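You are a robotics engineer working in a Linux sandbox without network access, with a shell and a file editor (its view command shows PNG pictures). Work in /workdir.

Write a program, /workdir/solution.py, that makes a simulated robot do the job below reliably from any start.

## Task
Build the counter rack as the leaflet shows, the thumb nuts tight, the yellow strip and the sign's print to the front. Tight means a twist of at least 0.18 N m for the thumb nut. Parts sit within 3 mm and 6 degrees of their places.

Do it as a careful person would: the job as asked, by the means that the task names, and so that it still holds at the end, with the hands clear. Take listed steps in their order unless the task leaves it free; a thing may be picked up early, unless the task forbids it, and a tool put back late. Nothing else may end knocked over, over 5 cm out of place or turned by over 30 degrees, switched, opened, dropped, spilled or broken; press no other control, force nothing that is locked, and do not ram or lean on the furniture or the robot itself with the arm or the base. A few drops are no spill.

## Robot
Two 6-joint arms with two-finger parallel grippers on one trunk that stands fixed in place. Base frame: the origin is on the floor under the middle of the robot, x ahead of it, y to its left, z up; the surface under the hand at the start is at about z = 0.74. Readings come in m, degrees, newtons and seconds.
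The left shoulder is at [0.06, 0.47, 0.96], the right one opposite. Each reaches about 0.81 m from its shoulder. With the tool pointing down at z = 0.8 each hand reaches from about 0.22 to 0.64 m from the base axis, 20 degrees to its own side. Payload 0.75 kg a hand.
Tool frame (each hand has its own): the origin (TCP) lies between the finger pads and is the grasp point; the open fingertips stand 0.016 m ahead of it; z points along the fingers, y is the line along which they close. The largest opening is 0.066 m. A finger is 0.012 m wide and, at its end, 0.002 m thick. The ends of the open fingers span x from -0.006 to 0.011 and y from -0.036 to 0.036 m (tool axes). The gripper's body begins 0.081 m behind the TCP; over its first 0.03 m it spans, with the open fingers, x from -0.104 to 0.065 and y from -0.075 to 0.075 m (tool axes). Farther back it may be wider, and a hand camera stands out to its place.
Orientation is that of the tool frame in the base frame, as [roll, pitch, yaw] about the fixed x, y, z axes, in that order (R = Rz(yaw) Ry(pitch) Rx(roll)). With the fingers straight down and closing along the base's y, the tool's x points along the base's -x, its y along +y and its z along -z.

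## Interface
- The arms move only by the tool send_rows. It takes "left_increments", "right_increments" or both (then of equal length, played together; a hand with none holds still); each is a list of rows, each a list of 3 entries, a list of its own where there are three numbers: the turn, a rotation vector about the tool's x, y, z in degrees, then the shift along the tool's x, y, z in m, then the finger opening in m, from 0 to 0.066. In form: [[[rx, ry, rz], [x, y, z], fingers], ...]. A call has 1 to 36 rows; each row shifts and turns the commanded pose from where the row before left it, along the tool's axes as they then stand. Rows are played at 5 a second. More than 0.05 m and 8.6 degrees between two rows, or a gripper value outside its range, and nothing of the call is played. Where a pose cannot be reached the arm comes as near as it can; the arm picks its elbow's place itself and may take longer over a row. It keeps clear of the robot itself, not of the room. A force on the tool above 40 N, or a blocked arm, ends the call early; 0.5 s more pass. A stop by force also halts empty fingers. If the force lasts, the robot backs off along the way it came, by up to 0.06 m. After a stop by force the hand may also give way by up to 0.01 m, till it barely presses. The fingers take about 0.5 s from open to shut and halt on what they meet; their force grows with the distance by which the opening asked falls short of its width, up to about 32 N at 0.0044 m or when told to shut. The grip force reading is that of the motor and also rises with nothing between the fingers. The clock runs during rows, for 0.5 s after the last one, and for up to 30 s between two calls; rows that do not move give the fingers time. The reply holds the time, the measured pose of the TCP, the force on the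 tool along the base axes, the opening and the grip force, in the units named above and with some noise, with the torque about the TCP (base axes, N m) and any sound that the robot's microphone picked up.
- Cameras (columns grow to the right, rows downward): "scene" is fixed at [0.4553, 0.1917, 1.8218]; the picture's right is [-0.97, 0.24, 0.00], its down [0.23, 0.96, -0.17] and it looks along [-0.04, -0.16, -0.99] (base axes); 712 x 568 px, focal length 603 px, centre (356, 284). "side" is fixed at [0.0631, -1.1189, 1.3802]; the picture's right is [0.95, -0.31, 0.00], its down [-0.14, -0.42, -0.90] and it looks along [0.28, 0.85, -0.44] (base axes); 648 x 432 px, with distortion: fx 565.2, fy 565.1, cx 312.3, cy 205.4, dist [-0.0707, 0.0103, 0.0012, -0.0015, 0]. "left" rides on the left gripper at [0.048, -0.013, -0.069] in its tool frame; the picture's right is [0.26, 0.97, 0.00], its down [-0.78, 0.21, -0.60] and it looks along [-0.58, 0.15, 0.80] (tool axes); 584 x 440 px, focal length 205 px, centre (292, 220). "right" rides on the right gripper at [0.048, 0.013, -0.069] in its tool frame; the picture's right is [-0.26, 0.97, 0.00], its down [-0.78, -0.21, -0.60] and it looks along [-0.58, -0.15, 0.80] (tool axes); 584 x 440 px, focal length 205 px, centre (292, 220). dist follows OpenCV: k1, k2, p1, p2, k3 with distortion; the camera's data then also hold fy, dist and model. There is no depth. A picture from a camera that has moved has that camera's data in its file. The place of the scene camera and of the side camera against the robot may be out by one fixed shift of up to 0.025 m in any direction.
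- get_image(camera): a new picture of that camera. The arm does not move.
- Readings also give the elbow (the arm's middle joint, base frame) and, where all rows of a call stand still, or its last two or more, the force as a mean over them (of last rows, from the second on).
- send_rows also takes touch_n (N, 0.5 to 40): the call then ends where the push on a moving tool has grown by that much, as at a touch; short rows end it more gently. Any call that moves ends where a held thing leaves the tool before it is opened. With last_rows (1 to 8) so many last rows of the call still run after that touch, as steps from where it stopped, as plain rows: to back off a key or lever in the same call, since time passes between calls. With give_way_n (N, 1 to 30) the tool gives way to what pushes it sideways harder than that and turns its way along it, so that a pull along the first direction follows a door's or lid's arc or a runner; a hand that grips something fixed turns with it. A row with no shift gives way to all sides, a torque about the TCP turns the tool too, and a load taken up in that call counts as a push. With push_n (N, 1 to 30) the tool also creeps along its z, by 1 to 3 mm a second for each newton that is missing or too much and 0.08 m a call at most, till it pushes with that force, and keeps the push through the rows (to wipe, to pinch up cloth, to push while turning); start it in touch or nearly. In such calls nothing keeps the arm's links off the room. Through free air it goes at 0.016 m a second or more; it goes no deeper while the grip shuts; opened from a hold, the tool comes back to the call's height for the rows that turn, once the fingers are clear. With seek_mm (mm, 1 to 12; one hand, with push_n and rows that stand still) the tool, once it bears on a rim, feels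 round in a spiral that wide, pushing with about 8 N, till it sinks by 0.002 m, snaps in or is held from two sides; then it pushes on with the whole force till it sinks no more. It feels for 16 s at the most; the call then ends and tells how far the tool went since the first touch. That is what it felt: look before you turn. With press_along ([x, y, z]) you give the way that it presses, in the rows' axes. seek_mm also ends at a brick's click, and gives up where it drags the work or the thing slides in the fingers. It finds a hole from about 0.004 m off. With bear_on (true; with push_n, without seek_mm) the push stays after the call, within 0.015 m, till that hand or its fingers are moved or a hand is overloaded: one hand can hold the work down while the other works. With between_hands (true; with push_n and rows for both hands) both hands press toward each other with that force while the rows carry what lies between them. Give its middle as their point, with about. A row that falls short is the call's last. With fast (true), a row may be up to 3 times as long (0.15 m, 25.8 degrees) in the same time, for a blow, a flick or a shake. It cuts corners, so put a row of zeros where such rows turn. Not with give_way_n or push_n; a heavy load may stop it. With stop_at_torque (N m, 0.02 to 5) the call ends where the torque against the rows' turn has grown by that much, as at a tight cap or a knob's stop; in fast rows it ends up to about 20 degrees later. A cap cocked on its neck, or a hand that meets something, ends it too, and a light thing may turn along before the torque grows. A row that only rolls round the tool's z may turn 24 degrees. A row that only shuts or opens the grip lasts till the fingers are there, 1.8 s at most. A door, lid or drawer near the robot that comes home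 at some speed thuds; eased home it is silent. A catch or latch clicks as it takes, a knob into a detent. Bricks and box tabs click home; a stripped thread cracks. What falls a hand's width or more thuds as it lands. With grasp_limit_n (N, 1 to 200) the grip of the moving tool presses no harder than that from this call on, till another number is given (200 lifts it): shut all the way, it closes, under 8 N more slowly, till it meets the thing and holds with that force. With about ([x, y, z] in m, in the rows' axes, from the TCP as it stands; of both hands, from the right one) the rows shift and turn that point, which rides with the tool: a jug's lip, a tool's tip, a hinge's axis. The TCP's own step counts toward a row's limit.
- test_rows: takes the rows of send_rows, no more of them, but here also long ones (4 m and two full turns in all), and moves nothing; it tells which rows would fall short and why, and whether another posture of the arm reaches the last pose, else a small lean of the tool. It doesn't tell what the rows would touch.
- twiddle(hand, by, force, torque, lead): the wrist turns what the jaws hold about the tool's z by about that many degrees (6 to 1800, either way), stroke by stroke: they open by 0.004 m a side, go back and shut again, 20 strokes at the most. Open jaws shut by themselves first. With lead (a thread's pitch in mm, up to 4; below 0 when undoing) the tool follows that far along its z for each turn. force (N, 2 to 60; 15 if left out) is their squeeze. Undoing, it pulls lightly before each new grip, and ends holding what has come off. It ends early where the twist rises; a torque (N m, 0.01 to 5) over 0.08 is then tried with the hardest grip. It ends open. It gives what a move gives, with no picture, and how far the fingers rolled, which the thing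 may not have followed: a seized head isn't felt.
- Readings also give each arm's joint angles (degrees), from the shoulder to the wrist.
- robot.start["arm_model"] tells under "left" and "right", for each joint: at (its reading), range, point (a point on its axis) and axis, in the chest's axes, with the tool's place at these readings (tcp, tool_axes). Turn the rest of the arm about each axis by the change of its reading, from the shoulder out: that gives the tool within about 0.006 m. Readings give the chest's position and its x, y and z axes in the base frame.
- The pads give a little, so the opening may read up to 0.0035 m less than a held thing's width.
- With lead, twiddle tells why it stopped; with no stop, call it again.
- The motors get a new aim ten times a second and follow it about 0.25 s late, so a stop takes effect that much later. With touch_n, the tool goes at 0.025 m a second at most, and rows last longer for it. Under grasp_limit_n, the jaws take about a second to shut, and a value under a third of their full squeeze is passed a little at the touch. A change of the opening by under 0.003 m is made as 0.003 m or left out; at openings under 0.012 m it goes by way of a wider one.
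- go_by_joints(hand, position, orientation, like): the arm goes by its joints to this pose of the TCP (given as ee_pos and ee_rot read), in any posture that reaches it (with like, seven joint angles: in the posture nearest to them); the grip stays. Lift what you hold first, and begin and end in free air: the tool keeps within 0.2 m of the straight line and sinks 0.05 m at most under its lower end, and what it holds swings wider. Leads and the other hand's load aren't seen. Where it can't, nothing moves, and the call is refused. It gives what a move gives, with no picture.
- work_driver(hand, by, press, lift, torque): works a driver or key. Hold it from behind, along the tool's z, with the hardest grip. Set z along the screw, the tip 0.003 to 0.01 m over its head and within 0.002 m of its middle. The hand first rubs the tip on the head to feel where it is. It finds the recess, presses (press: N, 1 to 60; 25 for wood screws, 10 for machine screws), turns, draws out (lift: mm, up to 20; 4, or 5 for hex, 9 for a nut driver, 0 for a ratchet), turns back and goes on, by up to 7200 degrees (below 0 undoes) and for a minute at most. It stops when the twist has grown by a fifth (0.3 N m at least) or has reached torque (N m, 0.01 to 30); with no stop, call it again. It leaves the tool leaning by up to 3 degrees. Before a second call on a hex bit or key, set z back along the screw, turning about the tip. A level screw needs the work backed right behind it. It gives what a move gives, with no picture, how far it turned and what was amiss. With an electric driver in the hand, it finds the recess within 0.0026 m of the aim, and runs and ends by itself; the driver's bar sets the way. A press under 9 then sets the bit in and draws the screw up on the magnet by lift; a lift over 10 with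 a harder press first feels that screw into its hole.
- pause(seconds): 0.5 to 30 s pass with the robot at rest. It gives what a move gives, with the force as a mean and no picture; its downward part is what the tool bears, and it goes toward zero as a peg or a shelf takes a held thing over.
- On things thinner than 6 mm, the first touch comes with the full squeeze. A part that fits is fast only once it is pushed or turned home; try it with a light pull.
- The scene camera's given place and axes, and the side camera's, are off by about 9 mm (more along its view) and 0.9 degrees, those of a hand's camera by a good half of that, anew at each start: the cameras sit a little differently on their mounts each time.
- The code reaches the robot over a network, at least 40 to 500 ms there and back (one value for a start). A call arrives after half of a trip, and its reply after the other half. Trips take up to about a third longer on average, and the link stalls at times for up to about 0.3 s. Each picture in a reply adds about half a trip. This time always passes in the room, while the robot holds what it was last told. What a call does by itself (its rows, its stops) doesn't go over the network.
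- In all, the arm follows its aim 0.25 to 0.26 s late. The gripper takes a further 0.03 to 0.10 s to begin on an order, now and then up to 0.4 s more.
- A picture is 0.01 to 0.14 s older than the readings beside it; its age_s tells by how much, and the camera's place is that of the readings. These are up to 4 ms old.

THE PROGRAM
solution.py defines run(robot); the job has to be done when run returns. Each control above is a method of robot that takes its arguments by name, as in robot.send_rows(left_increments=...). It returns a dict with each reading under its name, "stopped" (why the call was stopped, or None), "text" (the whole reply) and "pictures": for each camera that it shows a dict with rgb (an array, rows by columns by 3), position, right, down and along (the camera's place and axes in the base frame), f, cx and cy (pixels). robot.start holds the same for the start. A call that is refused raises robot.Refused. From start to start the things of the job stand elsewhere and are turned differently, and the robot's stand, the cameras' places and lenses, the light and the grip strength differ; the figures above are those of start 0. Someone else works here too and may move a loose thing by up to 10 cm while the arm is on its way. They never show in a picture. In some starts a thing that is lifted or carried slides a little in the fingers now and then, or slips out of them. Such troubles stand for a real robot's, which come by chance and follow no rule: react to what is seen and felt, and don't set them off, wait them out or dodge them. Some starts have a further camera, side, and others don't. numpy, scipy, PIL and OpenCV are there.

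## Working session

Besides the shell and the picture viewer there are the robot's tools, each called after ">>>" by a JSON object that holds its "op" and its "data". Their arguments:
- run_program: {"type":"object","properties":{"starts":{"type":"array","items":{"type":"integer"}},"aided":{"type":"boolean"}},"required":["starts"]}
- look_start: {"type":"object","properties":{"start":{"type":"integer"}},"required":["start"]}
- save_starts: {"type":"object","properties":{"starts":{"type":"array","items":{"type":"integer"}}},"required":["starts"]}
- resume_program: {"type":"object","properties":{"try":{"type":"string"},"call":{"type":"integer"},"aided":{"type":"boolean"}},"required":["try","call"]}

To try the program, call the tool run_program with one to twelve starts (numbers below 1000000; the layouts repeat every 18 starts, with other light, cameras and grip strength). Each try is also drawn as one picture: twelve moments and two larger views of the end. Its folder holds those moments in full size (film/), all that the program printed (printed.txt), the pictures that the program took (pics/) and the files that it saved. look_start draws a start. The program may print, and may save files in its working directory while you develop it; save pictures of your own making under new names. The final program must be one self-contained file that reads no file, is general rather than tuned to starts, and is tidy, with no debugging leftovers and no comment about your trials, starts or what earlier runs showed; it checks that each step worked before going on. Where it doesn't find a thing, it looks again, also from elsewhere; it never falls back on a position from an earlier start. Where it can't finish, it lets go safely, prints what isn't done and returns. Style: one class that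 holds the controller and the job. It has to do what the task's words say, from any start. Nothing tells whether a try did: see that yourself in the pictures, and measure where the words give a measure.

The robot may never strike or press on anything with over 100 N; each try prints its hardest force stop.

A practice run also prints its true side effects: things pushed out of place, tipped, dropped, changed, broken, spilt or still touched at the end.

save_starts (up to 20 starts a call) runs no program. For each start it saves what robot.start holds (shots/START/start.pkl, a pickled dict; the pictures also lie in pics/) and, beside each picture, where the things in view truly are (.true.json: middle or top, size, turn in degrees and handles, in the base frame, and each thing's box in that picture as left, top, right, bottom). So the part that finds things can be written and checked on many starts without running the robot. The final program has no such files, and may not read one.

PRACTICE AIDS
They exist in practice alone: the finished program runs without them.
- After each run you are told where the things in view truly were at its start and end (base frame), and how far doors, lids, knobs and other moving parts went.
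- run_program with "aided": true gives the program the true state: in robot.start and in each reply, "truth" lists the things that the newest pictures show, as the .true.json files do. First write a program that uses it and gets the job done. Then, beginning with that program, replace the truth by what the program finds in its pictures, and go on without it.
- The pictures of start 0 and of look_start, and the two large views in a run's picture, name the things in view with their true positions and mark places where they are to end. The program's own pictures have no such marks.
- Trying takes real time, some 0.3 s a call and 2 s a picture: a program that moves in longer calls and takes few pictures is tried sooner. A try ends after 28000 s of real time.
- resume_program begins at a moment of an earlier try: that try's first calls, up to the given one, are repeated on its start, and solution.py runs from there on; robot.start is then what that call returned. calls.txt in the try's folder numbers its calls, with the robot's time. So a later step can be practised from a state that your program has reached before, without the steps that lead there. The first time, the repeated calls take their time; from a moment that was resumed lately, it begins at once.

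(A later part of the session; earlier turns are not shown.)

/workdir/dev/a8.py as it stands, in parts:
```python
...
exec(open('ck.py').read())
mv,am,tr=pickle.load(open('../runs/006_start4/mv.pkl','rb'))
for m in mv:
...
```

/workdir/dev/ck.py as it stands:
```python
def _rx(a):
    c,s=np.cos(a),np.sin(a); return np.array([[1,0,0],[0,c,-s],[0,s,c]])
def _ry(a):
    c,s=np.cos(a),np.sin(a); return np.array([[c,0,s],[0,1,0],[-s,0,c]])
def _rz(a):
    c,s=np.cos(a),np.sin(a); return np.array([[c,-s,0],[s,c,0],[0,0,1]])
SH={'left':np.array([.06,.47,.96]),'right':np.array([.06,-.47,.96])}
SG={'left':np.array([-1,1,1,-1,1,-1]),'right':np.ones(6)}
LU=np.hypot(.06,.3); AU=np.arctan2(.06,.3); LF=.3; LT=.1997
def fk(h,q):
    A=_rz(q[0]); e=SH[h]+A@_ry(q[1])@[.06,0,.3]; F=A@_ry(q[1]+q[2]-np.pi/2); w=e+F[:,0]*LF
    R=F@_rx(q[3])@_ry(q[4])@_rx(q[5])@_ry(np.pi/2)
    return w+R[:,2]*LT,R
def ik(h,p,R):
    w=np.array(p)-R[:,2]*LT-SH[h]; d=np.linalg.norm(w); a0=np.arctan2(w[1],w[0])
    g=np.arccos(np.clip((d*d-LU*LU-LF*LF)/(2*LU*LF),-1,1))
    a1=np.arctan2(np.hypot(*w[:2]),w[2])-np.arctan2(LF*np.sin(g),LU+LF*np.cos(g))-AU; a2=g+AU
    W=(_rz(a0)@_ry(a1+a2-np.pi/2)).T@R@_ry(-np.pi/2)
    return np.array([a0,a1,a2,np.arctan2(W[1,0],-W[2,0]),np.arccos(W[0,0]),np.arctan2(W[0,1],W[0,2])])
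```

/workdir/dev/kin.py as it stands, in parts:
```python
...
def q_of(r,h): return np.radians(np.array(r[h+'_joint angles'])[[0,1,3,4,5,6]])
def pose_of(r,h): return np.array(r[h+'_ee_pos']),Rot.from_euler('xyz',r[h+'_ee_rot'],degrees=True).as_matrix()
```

View /workdir/tmp/a.png

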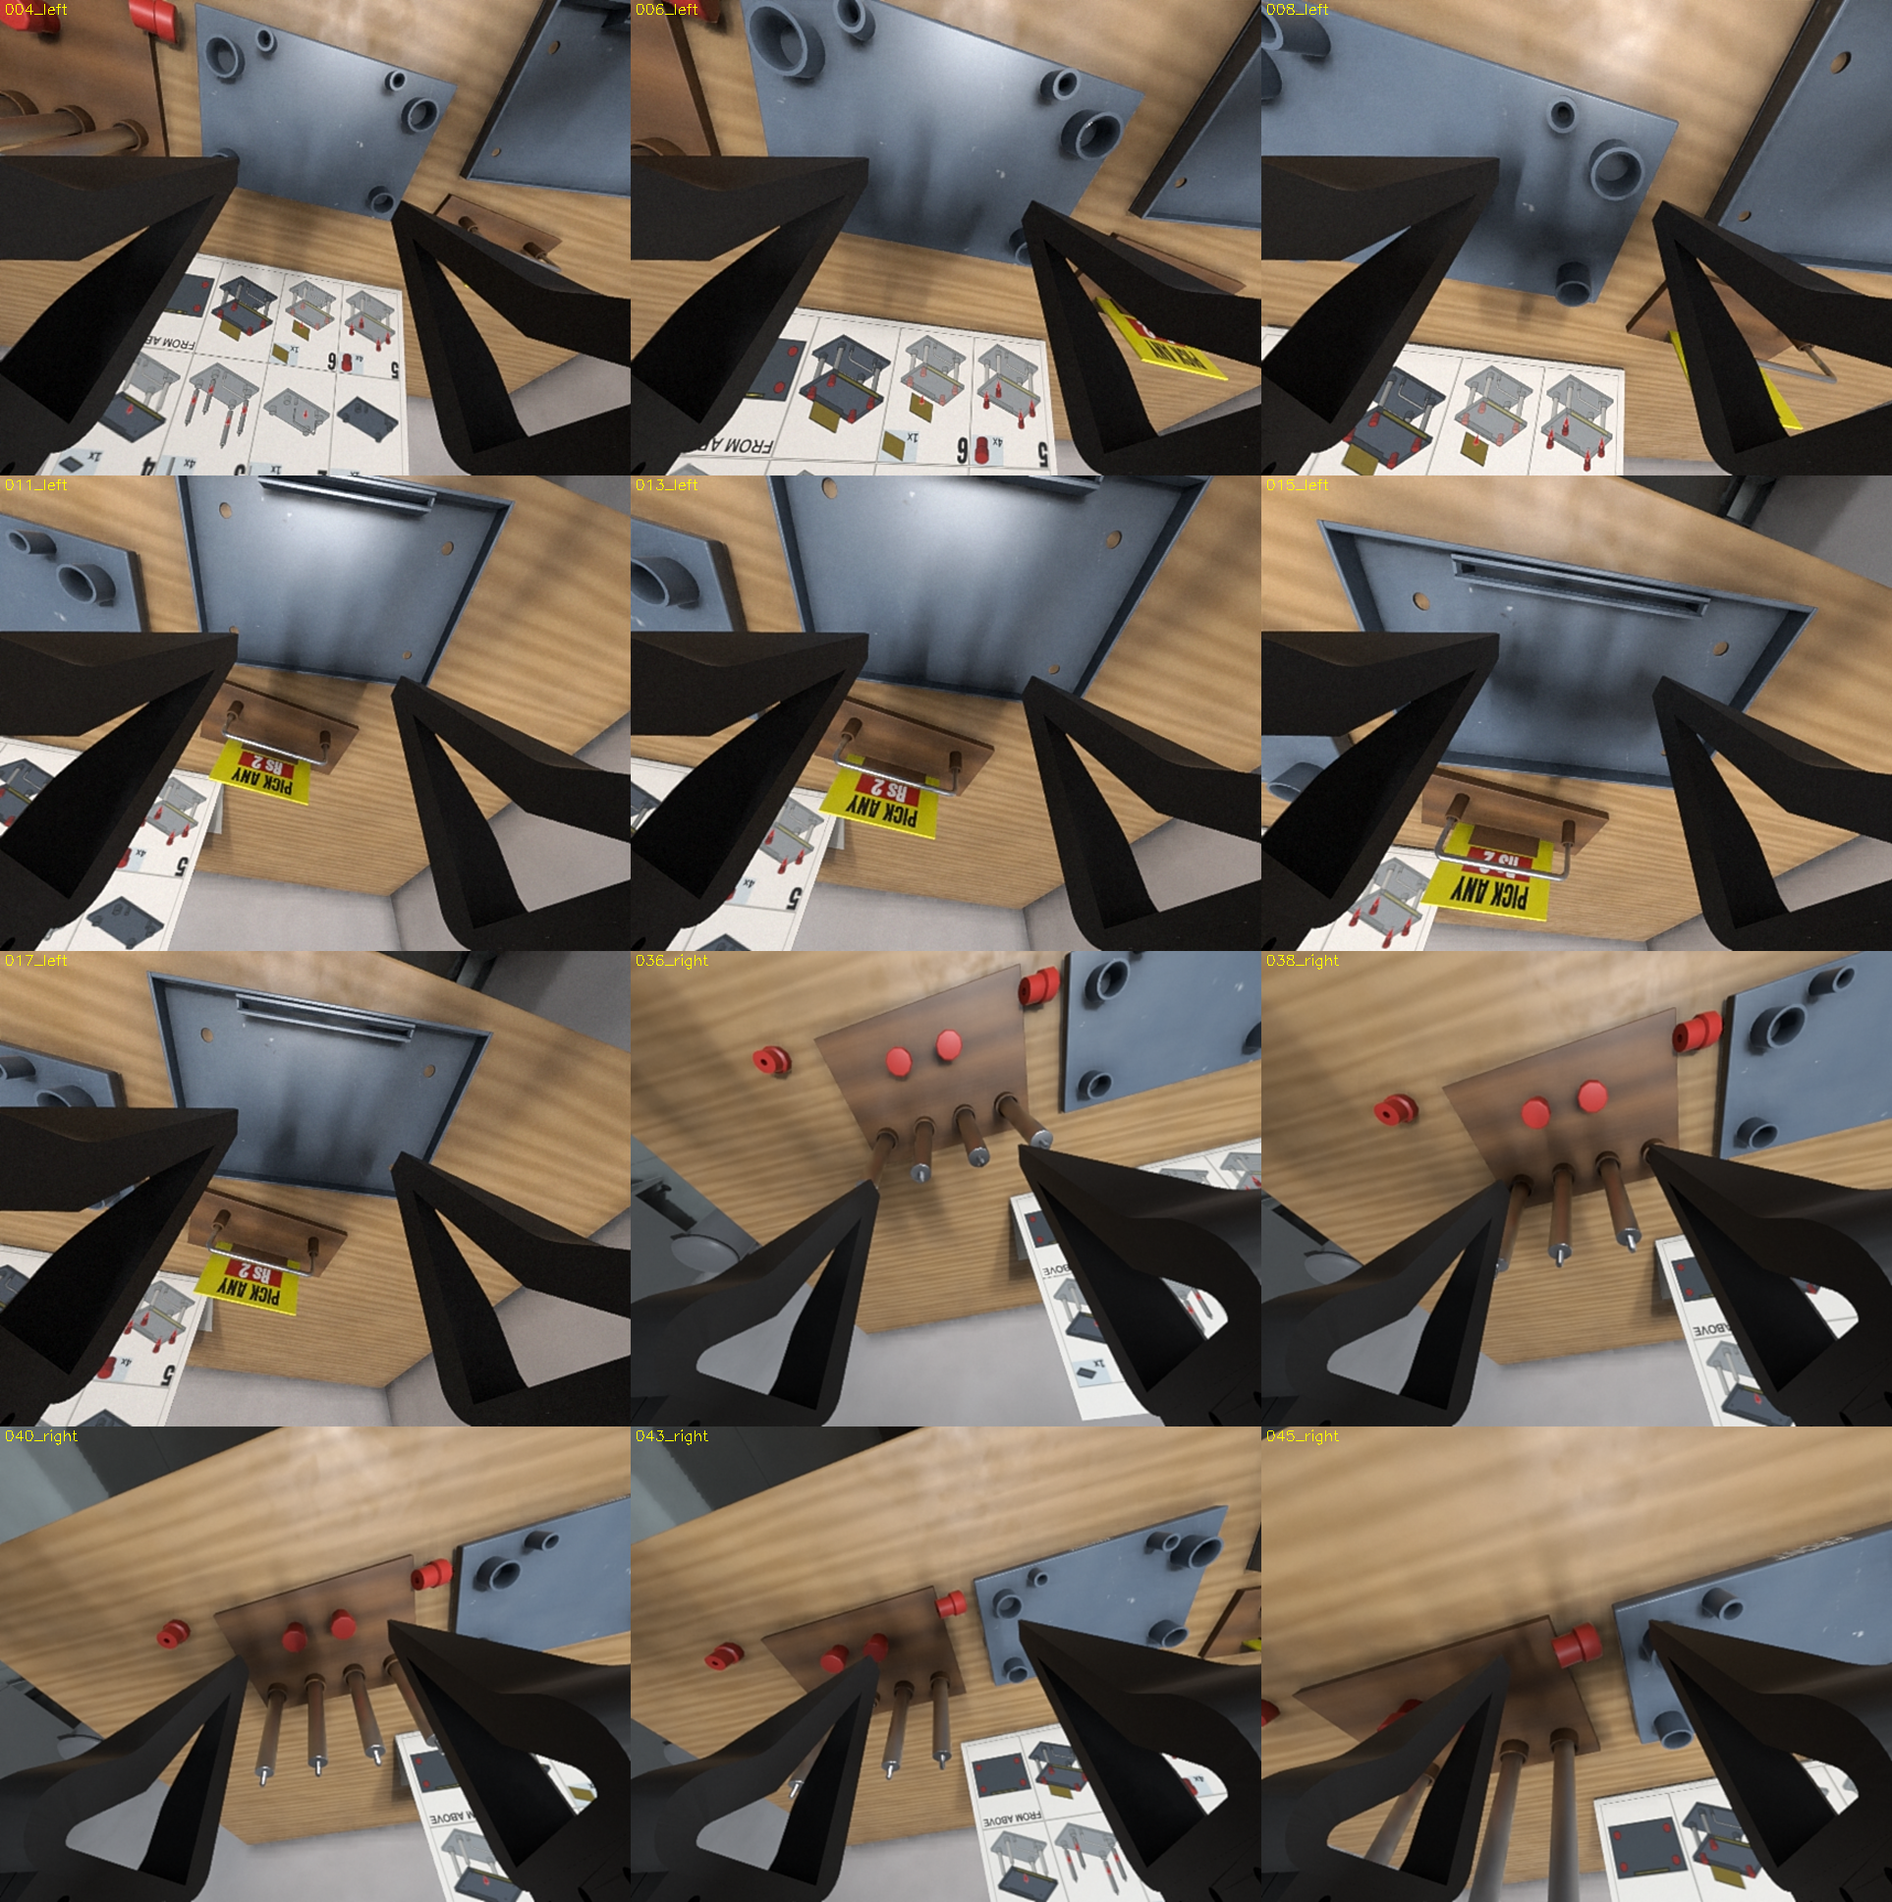

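View /workdir/tmp/b.png

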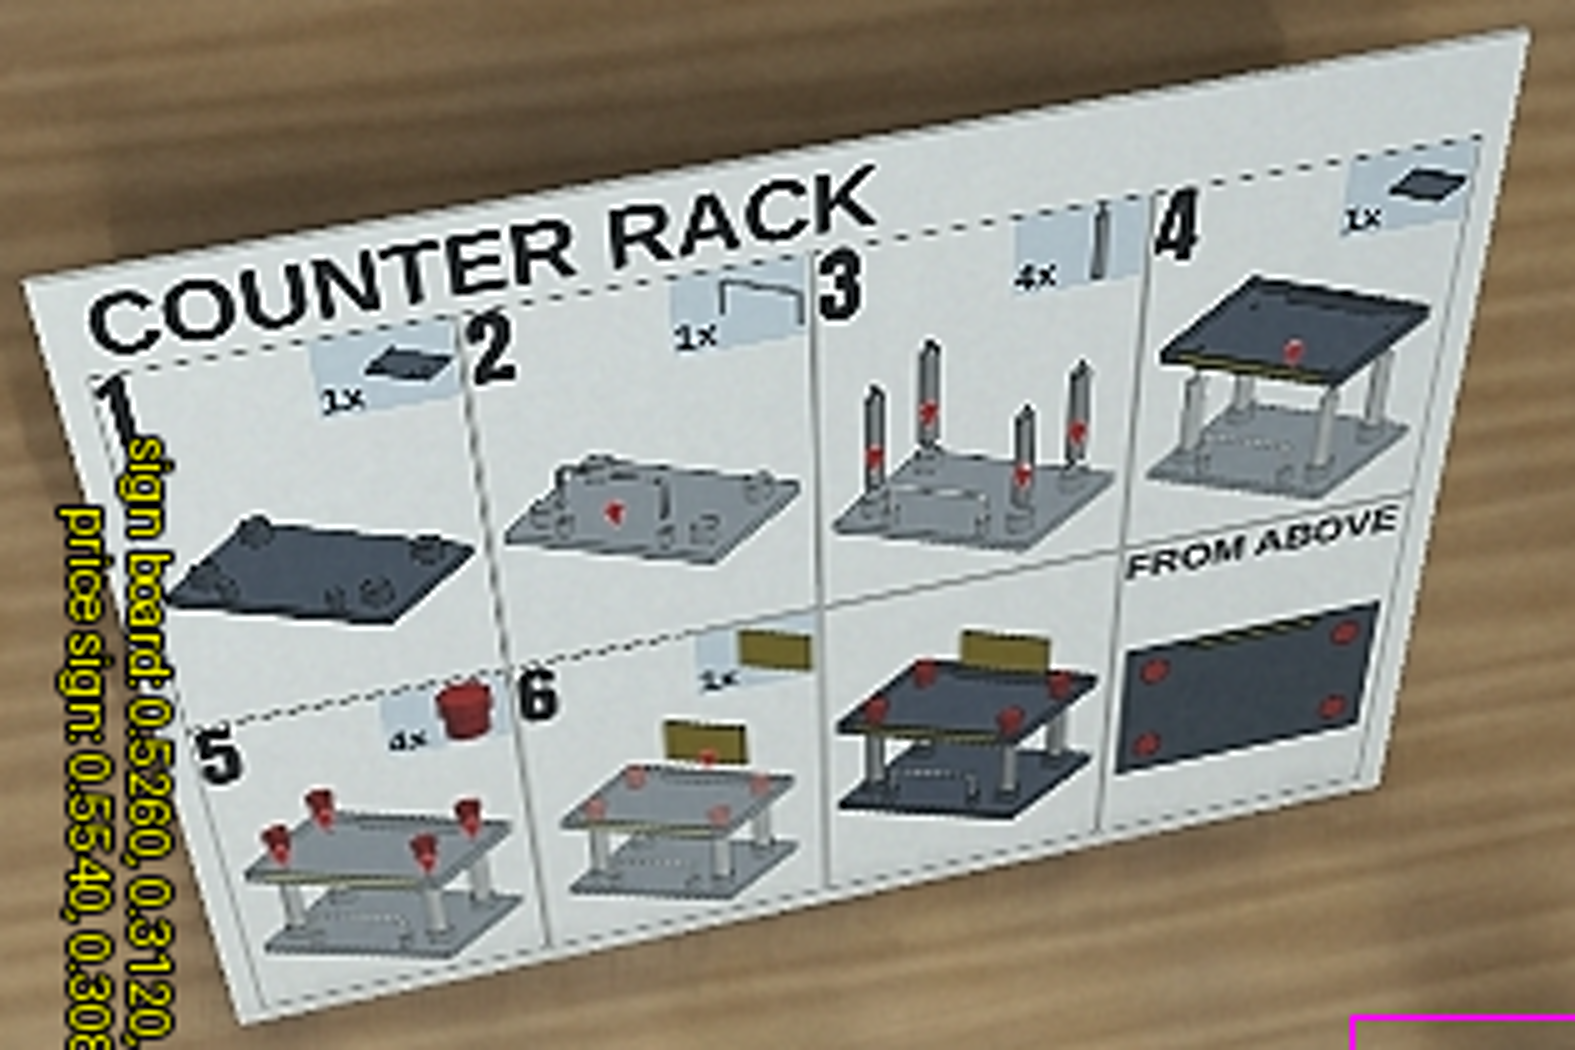

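```bash
cd /workdir/dev; cat > a9.py <<'E'
from ef import *
exec(open('ck.py').read())
for run in ('006_start4','006_start7','006_start14'):
  mv,am,tr=pickle.load(open(f'../runs/{run}/mv.pkl','rb'))
  print(run)
  for h in('left','right'):
    M=[m for m in mv if m['h']==h and m['tag'][:3] in('dir','cre')]
    for k in range(0,len(M),6):
        out=[]
        for j in (2,3,4,5):
            m=M[k+j]; qc=ik(h,*m['cmd']); q=ik(h,*pose_of(m['read'],h)); out.append(np.degrees(qc-q))
        if run=='006_start4' or k in(0,12,24):
          print(h[0],np.degrees(q).round(0)[[1,2,4]],'|-',out[0].round(2),out[1].round(2)[1:3],'|+',out[2].round(2),out[3].round(2)[1:3])
E
python3 a9.py
```

```text
006_start4
l [ -6. 119.  73.] |- [-0.31 -1.75 -0.55 -0.13 -0.54 -0.35] [-1.5 -0.5] |+ [ 0.03 -0.04  0.18  0.14  0.23 -0.01] [-0.07  0.06]
l [16. 92. 79.] |- [-0.25 -2.14 -0.58 -0.08 -0.41 -0.04] [-2.05 -0.45] |+ [ 0.16  0.14 -0.38  0.31  0.49  0.01] [-0.21 -0.33]
l [38. 58. 92.] |- [-0.17 -2.55 -0.9  -0.1  -0.29  0.05] [-2.37 -0.87] |+ [ 0.04 -0.42  0.16  0.36  0.02 -0.09] [-0.51  0.15]
l [36. 60. 66.] |- [-0.21 -3.18 -0.03 -0.22 -0.79 -0.08] [-2.98 -0.13] |+ [ 0.06 -0.17 -0.25  0.35  0.29  0.27] [-0.2  -0.37]
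l [41. 64. 32.] |- [-0.14 -2.69 -1.18 -0.01 -0.35 -0.21] [-2.62 -1.08] |+ [ 0.23 -0.37 -0.2  -0.59  0.24  0.64] [-0.64 -0.01]
l [ 23.  56. 107.] |- [-0.18 -2.59 -0.28 -0.03 -0.17 -0.12] [-2.57 -0.04] |+ [ 0.18 -0.39  0.01  0.17  0.23  0.15] [-0.42 -0.11]
r [ -6. 119.  73.] |- [-0.15 -1.91 -0.72  0.06 -0.29 -0.07] [-1.83 -0.59] |+ [ 0.05  0.02  0.03  0.34  0.31 -0.16] [-0.05 -0.04]
r [16. 92. 79.] |- [-0.21 -2.26 -0.82 -0.06 -0.35 -0.1 ] [-2.19 -0.67] |+ [ 0.18  0.09  0.15  0.31 -0.09  0.02] [0.02 0.03]
r [38. 58. 91.] |- [-0.04 -3.18 -0.04 -0.28 -0.73 -0.29] [-2.75 -0.11] |+ [ 0.15 -0.26 -0.03  0.42  0.23  0.42] [-0.35  0.02]
r [36. 60. 66.] |- [-0.18 -2.85 -0.98 -0.18 -0.28 -0.17] [-2.76 -0.88] |+ [ 0.12 -0.16 -0.07  0.25  0.02 -0.02] [-0.18 -0.37]
r [41. 64. 32.] |- [-0.26 -3.26 -0.45  0.05 -0.5  -0.21] [-3.15 -0.35] |+ [ 0.13 -0.45  0.31  0.13  0.08  0.19] [-0.44  0.1 ]
r [ 23.  57. 107.] |- [-0.32 -2.61 -0.72  0.19 -0.31 -0.01] [-2.23 -0.85] |+ [ 0.13  0.07 -0.21  0.28  0.58  0.15] [ 0.03 -0.37]
006_start7
l [ -6. 119.  73.] |- [-0.22 -1.58 -0.85 -0.14 -0.31 -0.27] [-1.6  -0.67] |+ [ 0.18 -0.02  0.31  0.18  0.17  0.22] [-0.05  0.11]
l [37. 58. 91.] |- [-0.13 -2.98 -0.43 -0.07 -0.72 -0.19] [-3.01 -0.18] |+ [ 0.06 -0.04 -0.22  0.19  0.52  0.04] [-0.08 -0.36]
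l [41. 64. 33.] |- [-0.11 -3.19 -0.59 -0.41 -0.32  0.27] [-3.16 -0.35] |+ [-0.01 -0.53  0.06  0.36 -0.49 -0.01] [-0.76  0.19]
r [ -6. 119.  74.] |- [-0.24 -1.65 -0.7  -0.15 -0.18 -0.19] [-1.65 -0.49] |+ [ 0.34  0.17  0.15  0.19 -0.06  0.37] [0.13 0.07]
r [38. 58. 91.] |- [-0.23 -2.6  -0.97  0.   -0.07 -0.11] [-2.48 -0.71] |+ [ 0.15 -0.42  0.1   0.36  0.07 -0.07] [-0.53  0.16]
r [41. 64. 32.] |- [-0.18 -3.29 -0.13 -0.09 -0.89 -0.03] [-3.13 -0.1 ] |+ [ 0.08 -0.45  0.2   0.35 -0.02  0.17] [-0.48  0.02]
006_start14
l [ -6. 119.  73.] |- [-0.28 -1.91 -0.64 -0.13 -0.58 -0.13] [-1.71 -0.61] |+ [0.01 0.08 0.31 0.39 0.16 0.18] [0.06 0.2 ]
l [37. 58. 91.] |- [-0.18 -2.54 -1.31 -0.28 -0.09 -0.25] [-2.45 -1.13] |+ [ 0.09  0.04 -0.44  0.3   0.65  0.18] [-0.09 -0.48]
l [41. 64. 32.] |- [-0.22 -3.19 -0.29 -0.27 -1.24  0.01] [-3.   -0.26] |+ [-0.   -0.49  0.13  0.31  0.31 -0.27] [-0.51  0.02]
r [ -6. 119.  73.] |- [-0.17 -1.52 -0.46 -0.17 -0.55 -0.01] [-1.43 -0.34] |+ [0.12 0.01 0.21 0.16 0.15 0.07] [-0.1   0.11]
r [38. 57. 92.] |- [-0.17 -2.91  0.37  0.09 -0.78 -0.03] [-2.84  0.4 ] |+ [ 0.05 -0.76  1.01  0.5  -0.4   0.22] [-0.74  0.49]
r [41. 64. 33.] |- [-0.23 -3.   -0.64  0.36 -0.47 -0.54] [-2.82 -0.75] |+ [ 0.24 -0.93  0.3  -0.17 -0.54  0.59] [-0.97  0.28]
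```

```bash
cd /workdir/dev; cat a2.py a4.py a5.py a6.py | head -80
```

```text
from ef import *
import time
Tb=T(rz(-np.pi/2),(0.438,0.03,0.74))
sh=dict(X=.125,Y=.08,z0=.014,a=.095,b=.048,z1=.038,r1=.012,r2=.0147,c=.06,d=.068,z2=.037,r3=.005,r4=.0077)
vs=[];recs=[]
for run in('005_start0','005_start18'):
    L=pickle.load(open(f'../runs/{run}/log.pkl','rb'))
    for h in('left','right'):
        R=[l for l in L if l['cam']==h]; V=[View(l['pic']) for l in R]; fm=finger_mask(V)
        for v in V: v.free=fm
        vs+=V; recs+=[(run,h,l['read']) for l in R]
def vis(M):
    S,V=base_model(sh,inv(M)[:3,3]); return S[V]
t=time.time()
ps=[inv(v.T)@Tb for v in vs]
ps=[coarse(v,M,vis(M),[.007]*3+[.04]*3) for v,M in zip(vs,ps)]
print(time.time()-t)
ps,_,st=bundle(vs,ps,base_model,sh,[],(5,4,3))
ps,sh,st=bundle(vs,ps,base_model,sh,['a','b','z1','c','d','z2','r1','r2','r3','r4'],(4,3,3,2,2,2,1.5,1.5,1.5))
for v,M,s,r in zip(vs,ps,st,recs):
    E=Tb@inv(M)@inv(v.T); print(r[0][4:],r[1],s,(1e3*((Tb@inv(M))[:3,3]-v.T[:3,3])).round(1),np.degrees(lg(E)[3:]).round(2))
pickle.dump((recs,[Tb@inv(M) for M in ps],[v.T for v in vs],st),open('../tmp/cal.pkl','wb'))
I=[3,20,37,55]
im=[draw(vs[i],[(ps[i],vis(ps[i]),(0,255,0))],2,(50,0,500,260)) for i in I]
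cv2.imwrite('../tmp/a.png',np.vstack([np.hstack(im[:2]),np.hstack(im[2:])]))
from ef import *
for run in('005_start0','005_start18'):
  mv,am=pickle.load(open(f'../runs/{run}/mv.pkl','rb'))
  for h in('left','right'):
    ch=Chain(am[h]); D=[];TA=[];G=[];TB=[];M=[]
    for m in mv:
        if m['h']!=h: continue
        r=m['read']; p,R=pose_of(r,h); q=ch.ik(p,R,q_of(r,h)); qc=ch.ik(*m['cmd'],q)
        _,_,J,A,P=ch.fk(q,True)
        F=np.array(r[h+'_wrist_force']); t=np.array(r[h+'_wrist_torque'])
        TA.append(np.cross(A,P[4]-P)@F); TB.append(A@t); M.append(J[:3].T@F)
        lev=lambda i,pt: -np.cross(A[i],pt-P[i])[2]
        D.append(qc-q);G.append([lev(1,P[2]),lev(2,P[4]),lev(4,p)])
    D=np.array(D);TA=np.array(TA);G=np.array(G);TB=np.array(TB);M=np.array(M)
    print(run,h)
    for j in range(6):
      for nm,Z in(('wrist',TA),('tcp',M)):
        X=np.c_[Z[:,j],TB[:,j],np.ones(len(D))]
        if j in(1,2): X=np.c_[X,G[:,:2]]
        if j>2 and nm=='wrist': X=X[:,1:]
        c=np.linalg.lstsq(X,D[:,j],rcond=None)[0]
        print('  j',j,nm,'coef deg',np.degrees(c).round(2),'res',np.degrees((X@c-D[:,j]).std()).round(3),'std',np.degrees(D[:,j].std()).round(2))
  break
from ef import *
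import json
for s in range(18):
    d=pickle.load(open(f'../shots/{s}/start.pkl','rb')); v=View(d['pictures']['scene'])
    xs=np.arange(0.1,1.1,0.002); ys=np.arange(0.8,-0.8,-0.002)
    X,Y=np.meshgrid(xs[::-1],ys,indexing='ij'); u=v.px(ap(inv(v.T),np.stack([X,Y,0*X+0.74],-1))).astype(np.float32)
    im=cv2.remap(v.rgb,u[...,0],u[...,1],cv2.INTER_LINEAR).astype(float)
    wood=(im[...,0]>im[...,2]*1.3)&(im[...,0]>60)
    fr=wood[:,250:550].mean(1); e=xs[::-1][np.where(fr>0.25)[0].max()]
    T_=json.load(open(f'../shots/{s}/pics/000_scene.true.json'))['things']
    px=np.mean([t['centre'] for t in T_ if t['name']=='rack post'],0)
    print(s,'edge',round(e,3),'posts',px.round(3),'rel',round(px[0]-0.045-e,3))
from ef import *
L=pickle.load(open('../runs/004_start0/log.pkl','rb'))
print([(i,l['cam'],l['read']['left_opening']) for i,l in enumerate(L)])
ims=[]
for i in(7,8,9,10,11,12):
    im=L[i]['pic']['rgb'][...,::-1]; im=(255*np.clip(im/110.,0,1)**0.6).astype(np.uint8).copy()
    for x in range(0,584,50): cv2.line(im,(x,100),(x,108),(0,0,255)); cv2.putText(im,str(x),(x,120),0,.35,(0,0,255))
    for y in range(150,440,50): cv2.line(im,(0,y),(8,y),(0,0,255)); cv2.putText(im,str(y),(10,y+4),0,.35,(0,0,255))
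    ims.append(cv2.resize(im[100:],None,fx=1.5,fy=1.5,interpolation=cv2.INTER_CUBIC))
cv2.imwrite('../tmp/a.png',np.vstack([np.hstack(ims[i:i+2]) for i in(0,2,4)]))
```

```bash
cd /workdir/dev; python3 a6.py; python3 - <<'E'
from ef import *
exec(open('ck.py').read().replace('.06,0,.3','.05955,0,.3').replace('hypot(.06','hypot(.05955').replace('arctan2(.06','arctan2(.05955'))
mv,am,tr=pickle.load(open('../runs/006_start4/mv.pkl','rb'))
for h in('left','right'):
    D=[];E=[]
    for m in mv:
        if m['h']!=h: continue
        r=m['read']; q=q_of(r,h)*SG[h]; p,R=pose_of(r,h)
        if q[4]>0.2: D.append(np.degrees(ik(h,p,R)-q)); E.append(1e3*(fk(h,q)[0]-p))
    print(np.median(D,0),np.std(D,0),np.mean(E,0))
print(mv[5]['read'])
L=pickle.load(open('../runs/006_start4/log.pkl','rb')); print({k:v for k,v in L[3]['pic'].items() if k!='rgb'})
E
```

```text
[(0, 'left', 0.066), (1, 'left', 0.066), (2, 'left', 0.066), (3, 'left', 0.066), (4, 'left', 0.066), (5, 'left', 0.066), (6, 'left', 0.066), (7, 'left', 0.066), (8, 'left', 0.05), (9, 'left', 0.0299), (10, 'left', 0.0201), (11, 'left', 0.0099), (12, 'left', 0.0), (13, 'scene', 0.066), (14, 'side', 0.066), (15, 'right', 0.066), (16, 'right', 0.066), (17, 'right', 0.066), (18, 'right', 0.066), (19, 'right', 0.066), (20, 'right', 0.066), (21, 'right', 0.066), (22, 'right', 0.066)]
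[ 0.0003 -0.0012  0.0044  0.0202 -0.0441 -0.0528] [0.0348 0.0455 0.0603 0.0549 0.0659 0.0707] [-0.0864  0.0786  0.0177]
[ 0.0131  0.0016  0.0147  0.005  -0.0381  0.0396] [0.0371 0.0498 0.0902 0.0455 0.0848 0.0526] [ 0.0271 -0.0605  0.072 ]
{'stopped': None, 't': 15.7, 'left_ee_pos': [0.2181, 0.1992, 0.9834], 'left_ee_rot': [-177.9, 4.2, 123.9], 'left_wrist_force': [2.5, -2.4, -3.3], 'left_mean force': [1.87, -2.24, -2.71], 'left_wrist_torque': [0.21, 0.1, -0.02], 'left_opening': 0.066, 'left_gripper_force': 0.1, 'left_joint angles': [58.5, -9.3, 0.0, 115.4, 2.0, 69.7, 1.6], 'left_elbow': [0.065, 0.4608, 1.266], 'right_ee_pos': [0.3017, -0.7006, 1.0398], 'right_ee_rot': [178.9, -1.3, -180.0], 'right_wrist_force': [5.4, -4.6, -0.4], 'right_mean force': [5.25, -4.53, 0.16], 'right_wrist_torque': [-0.05, -0.11, -0.03], 'right_opening': 0.066, 'right_gripper_force': 0.1, 'right_joint angles': [-43.6, -3.5, 0.0, 98.0, -0.2, 87.2, -43.6], 'right_elbow': [0.0901, -0.4981, 1.263], 'chest position': [0.0001, 0.0001, 0.96], 'chest axes': [[1.0, 0.0, 0.0], [0.0, 1.0, 0.0], [0.0, 0.0, 1.0]]}
{'position': array([0.2919, 0.1037, 1.0324]), 'right': array([-0.7051,  0.7079,  0.04  ]), 'down': array([0.5839, 0.5478, 0.5991]), 'along': array([ 0.4023,  0.4457, -0.7997]), 'f': 205.1, 'cx': 292.0, 'cy': 220.0, 'age_s': 0.128}
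```

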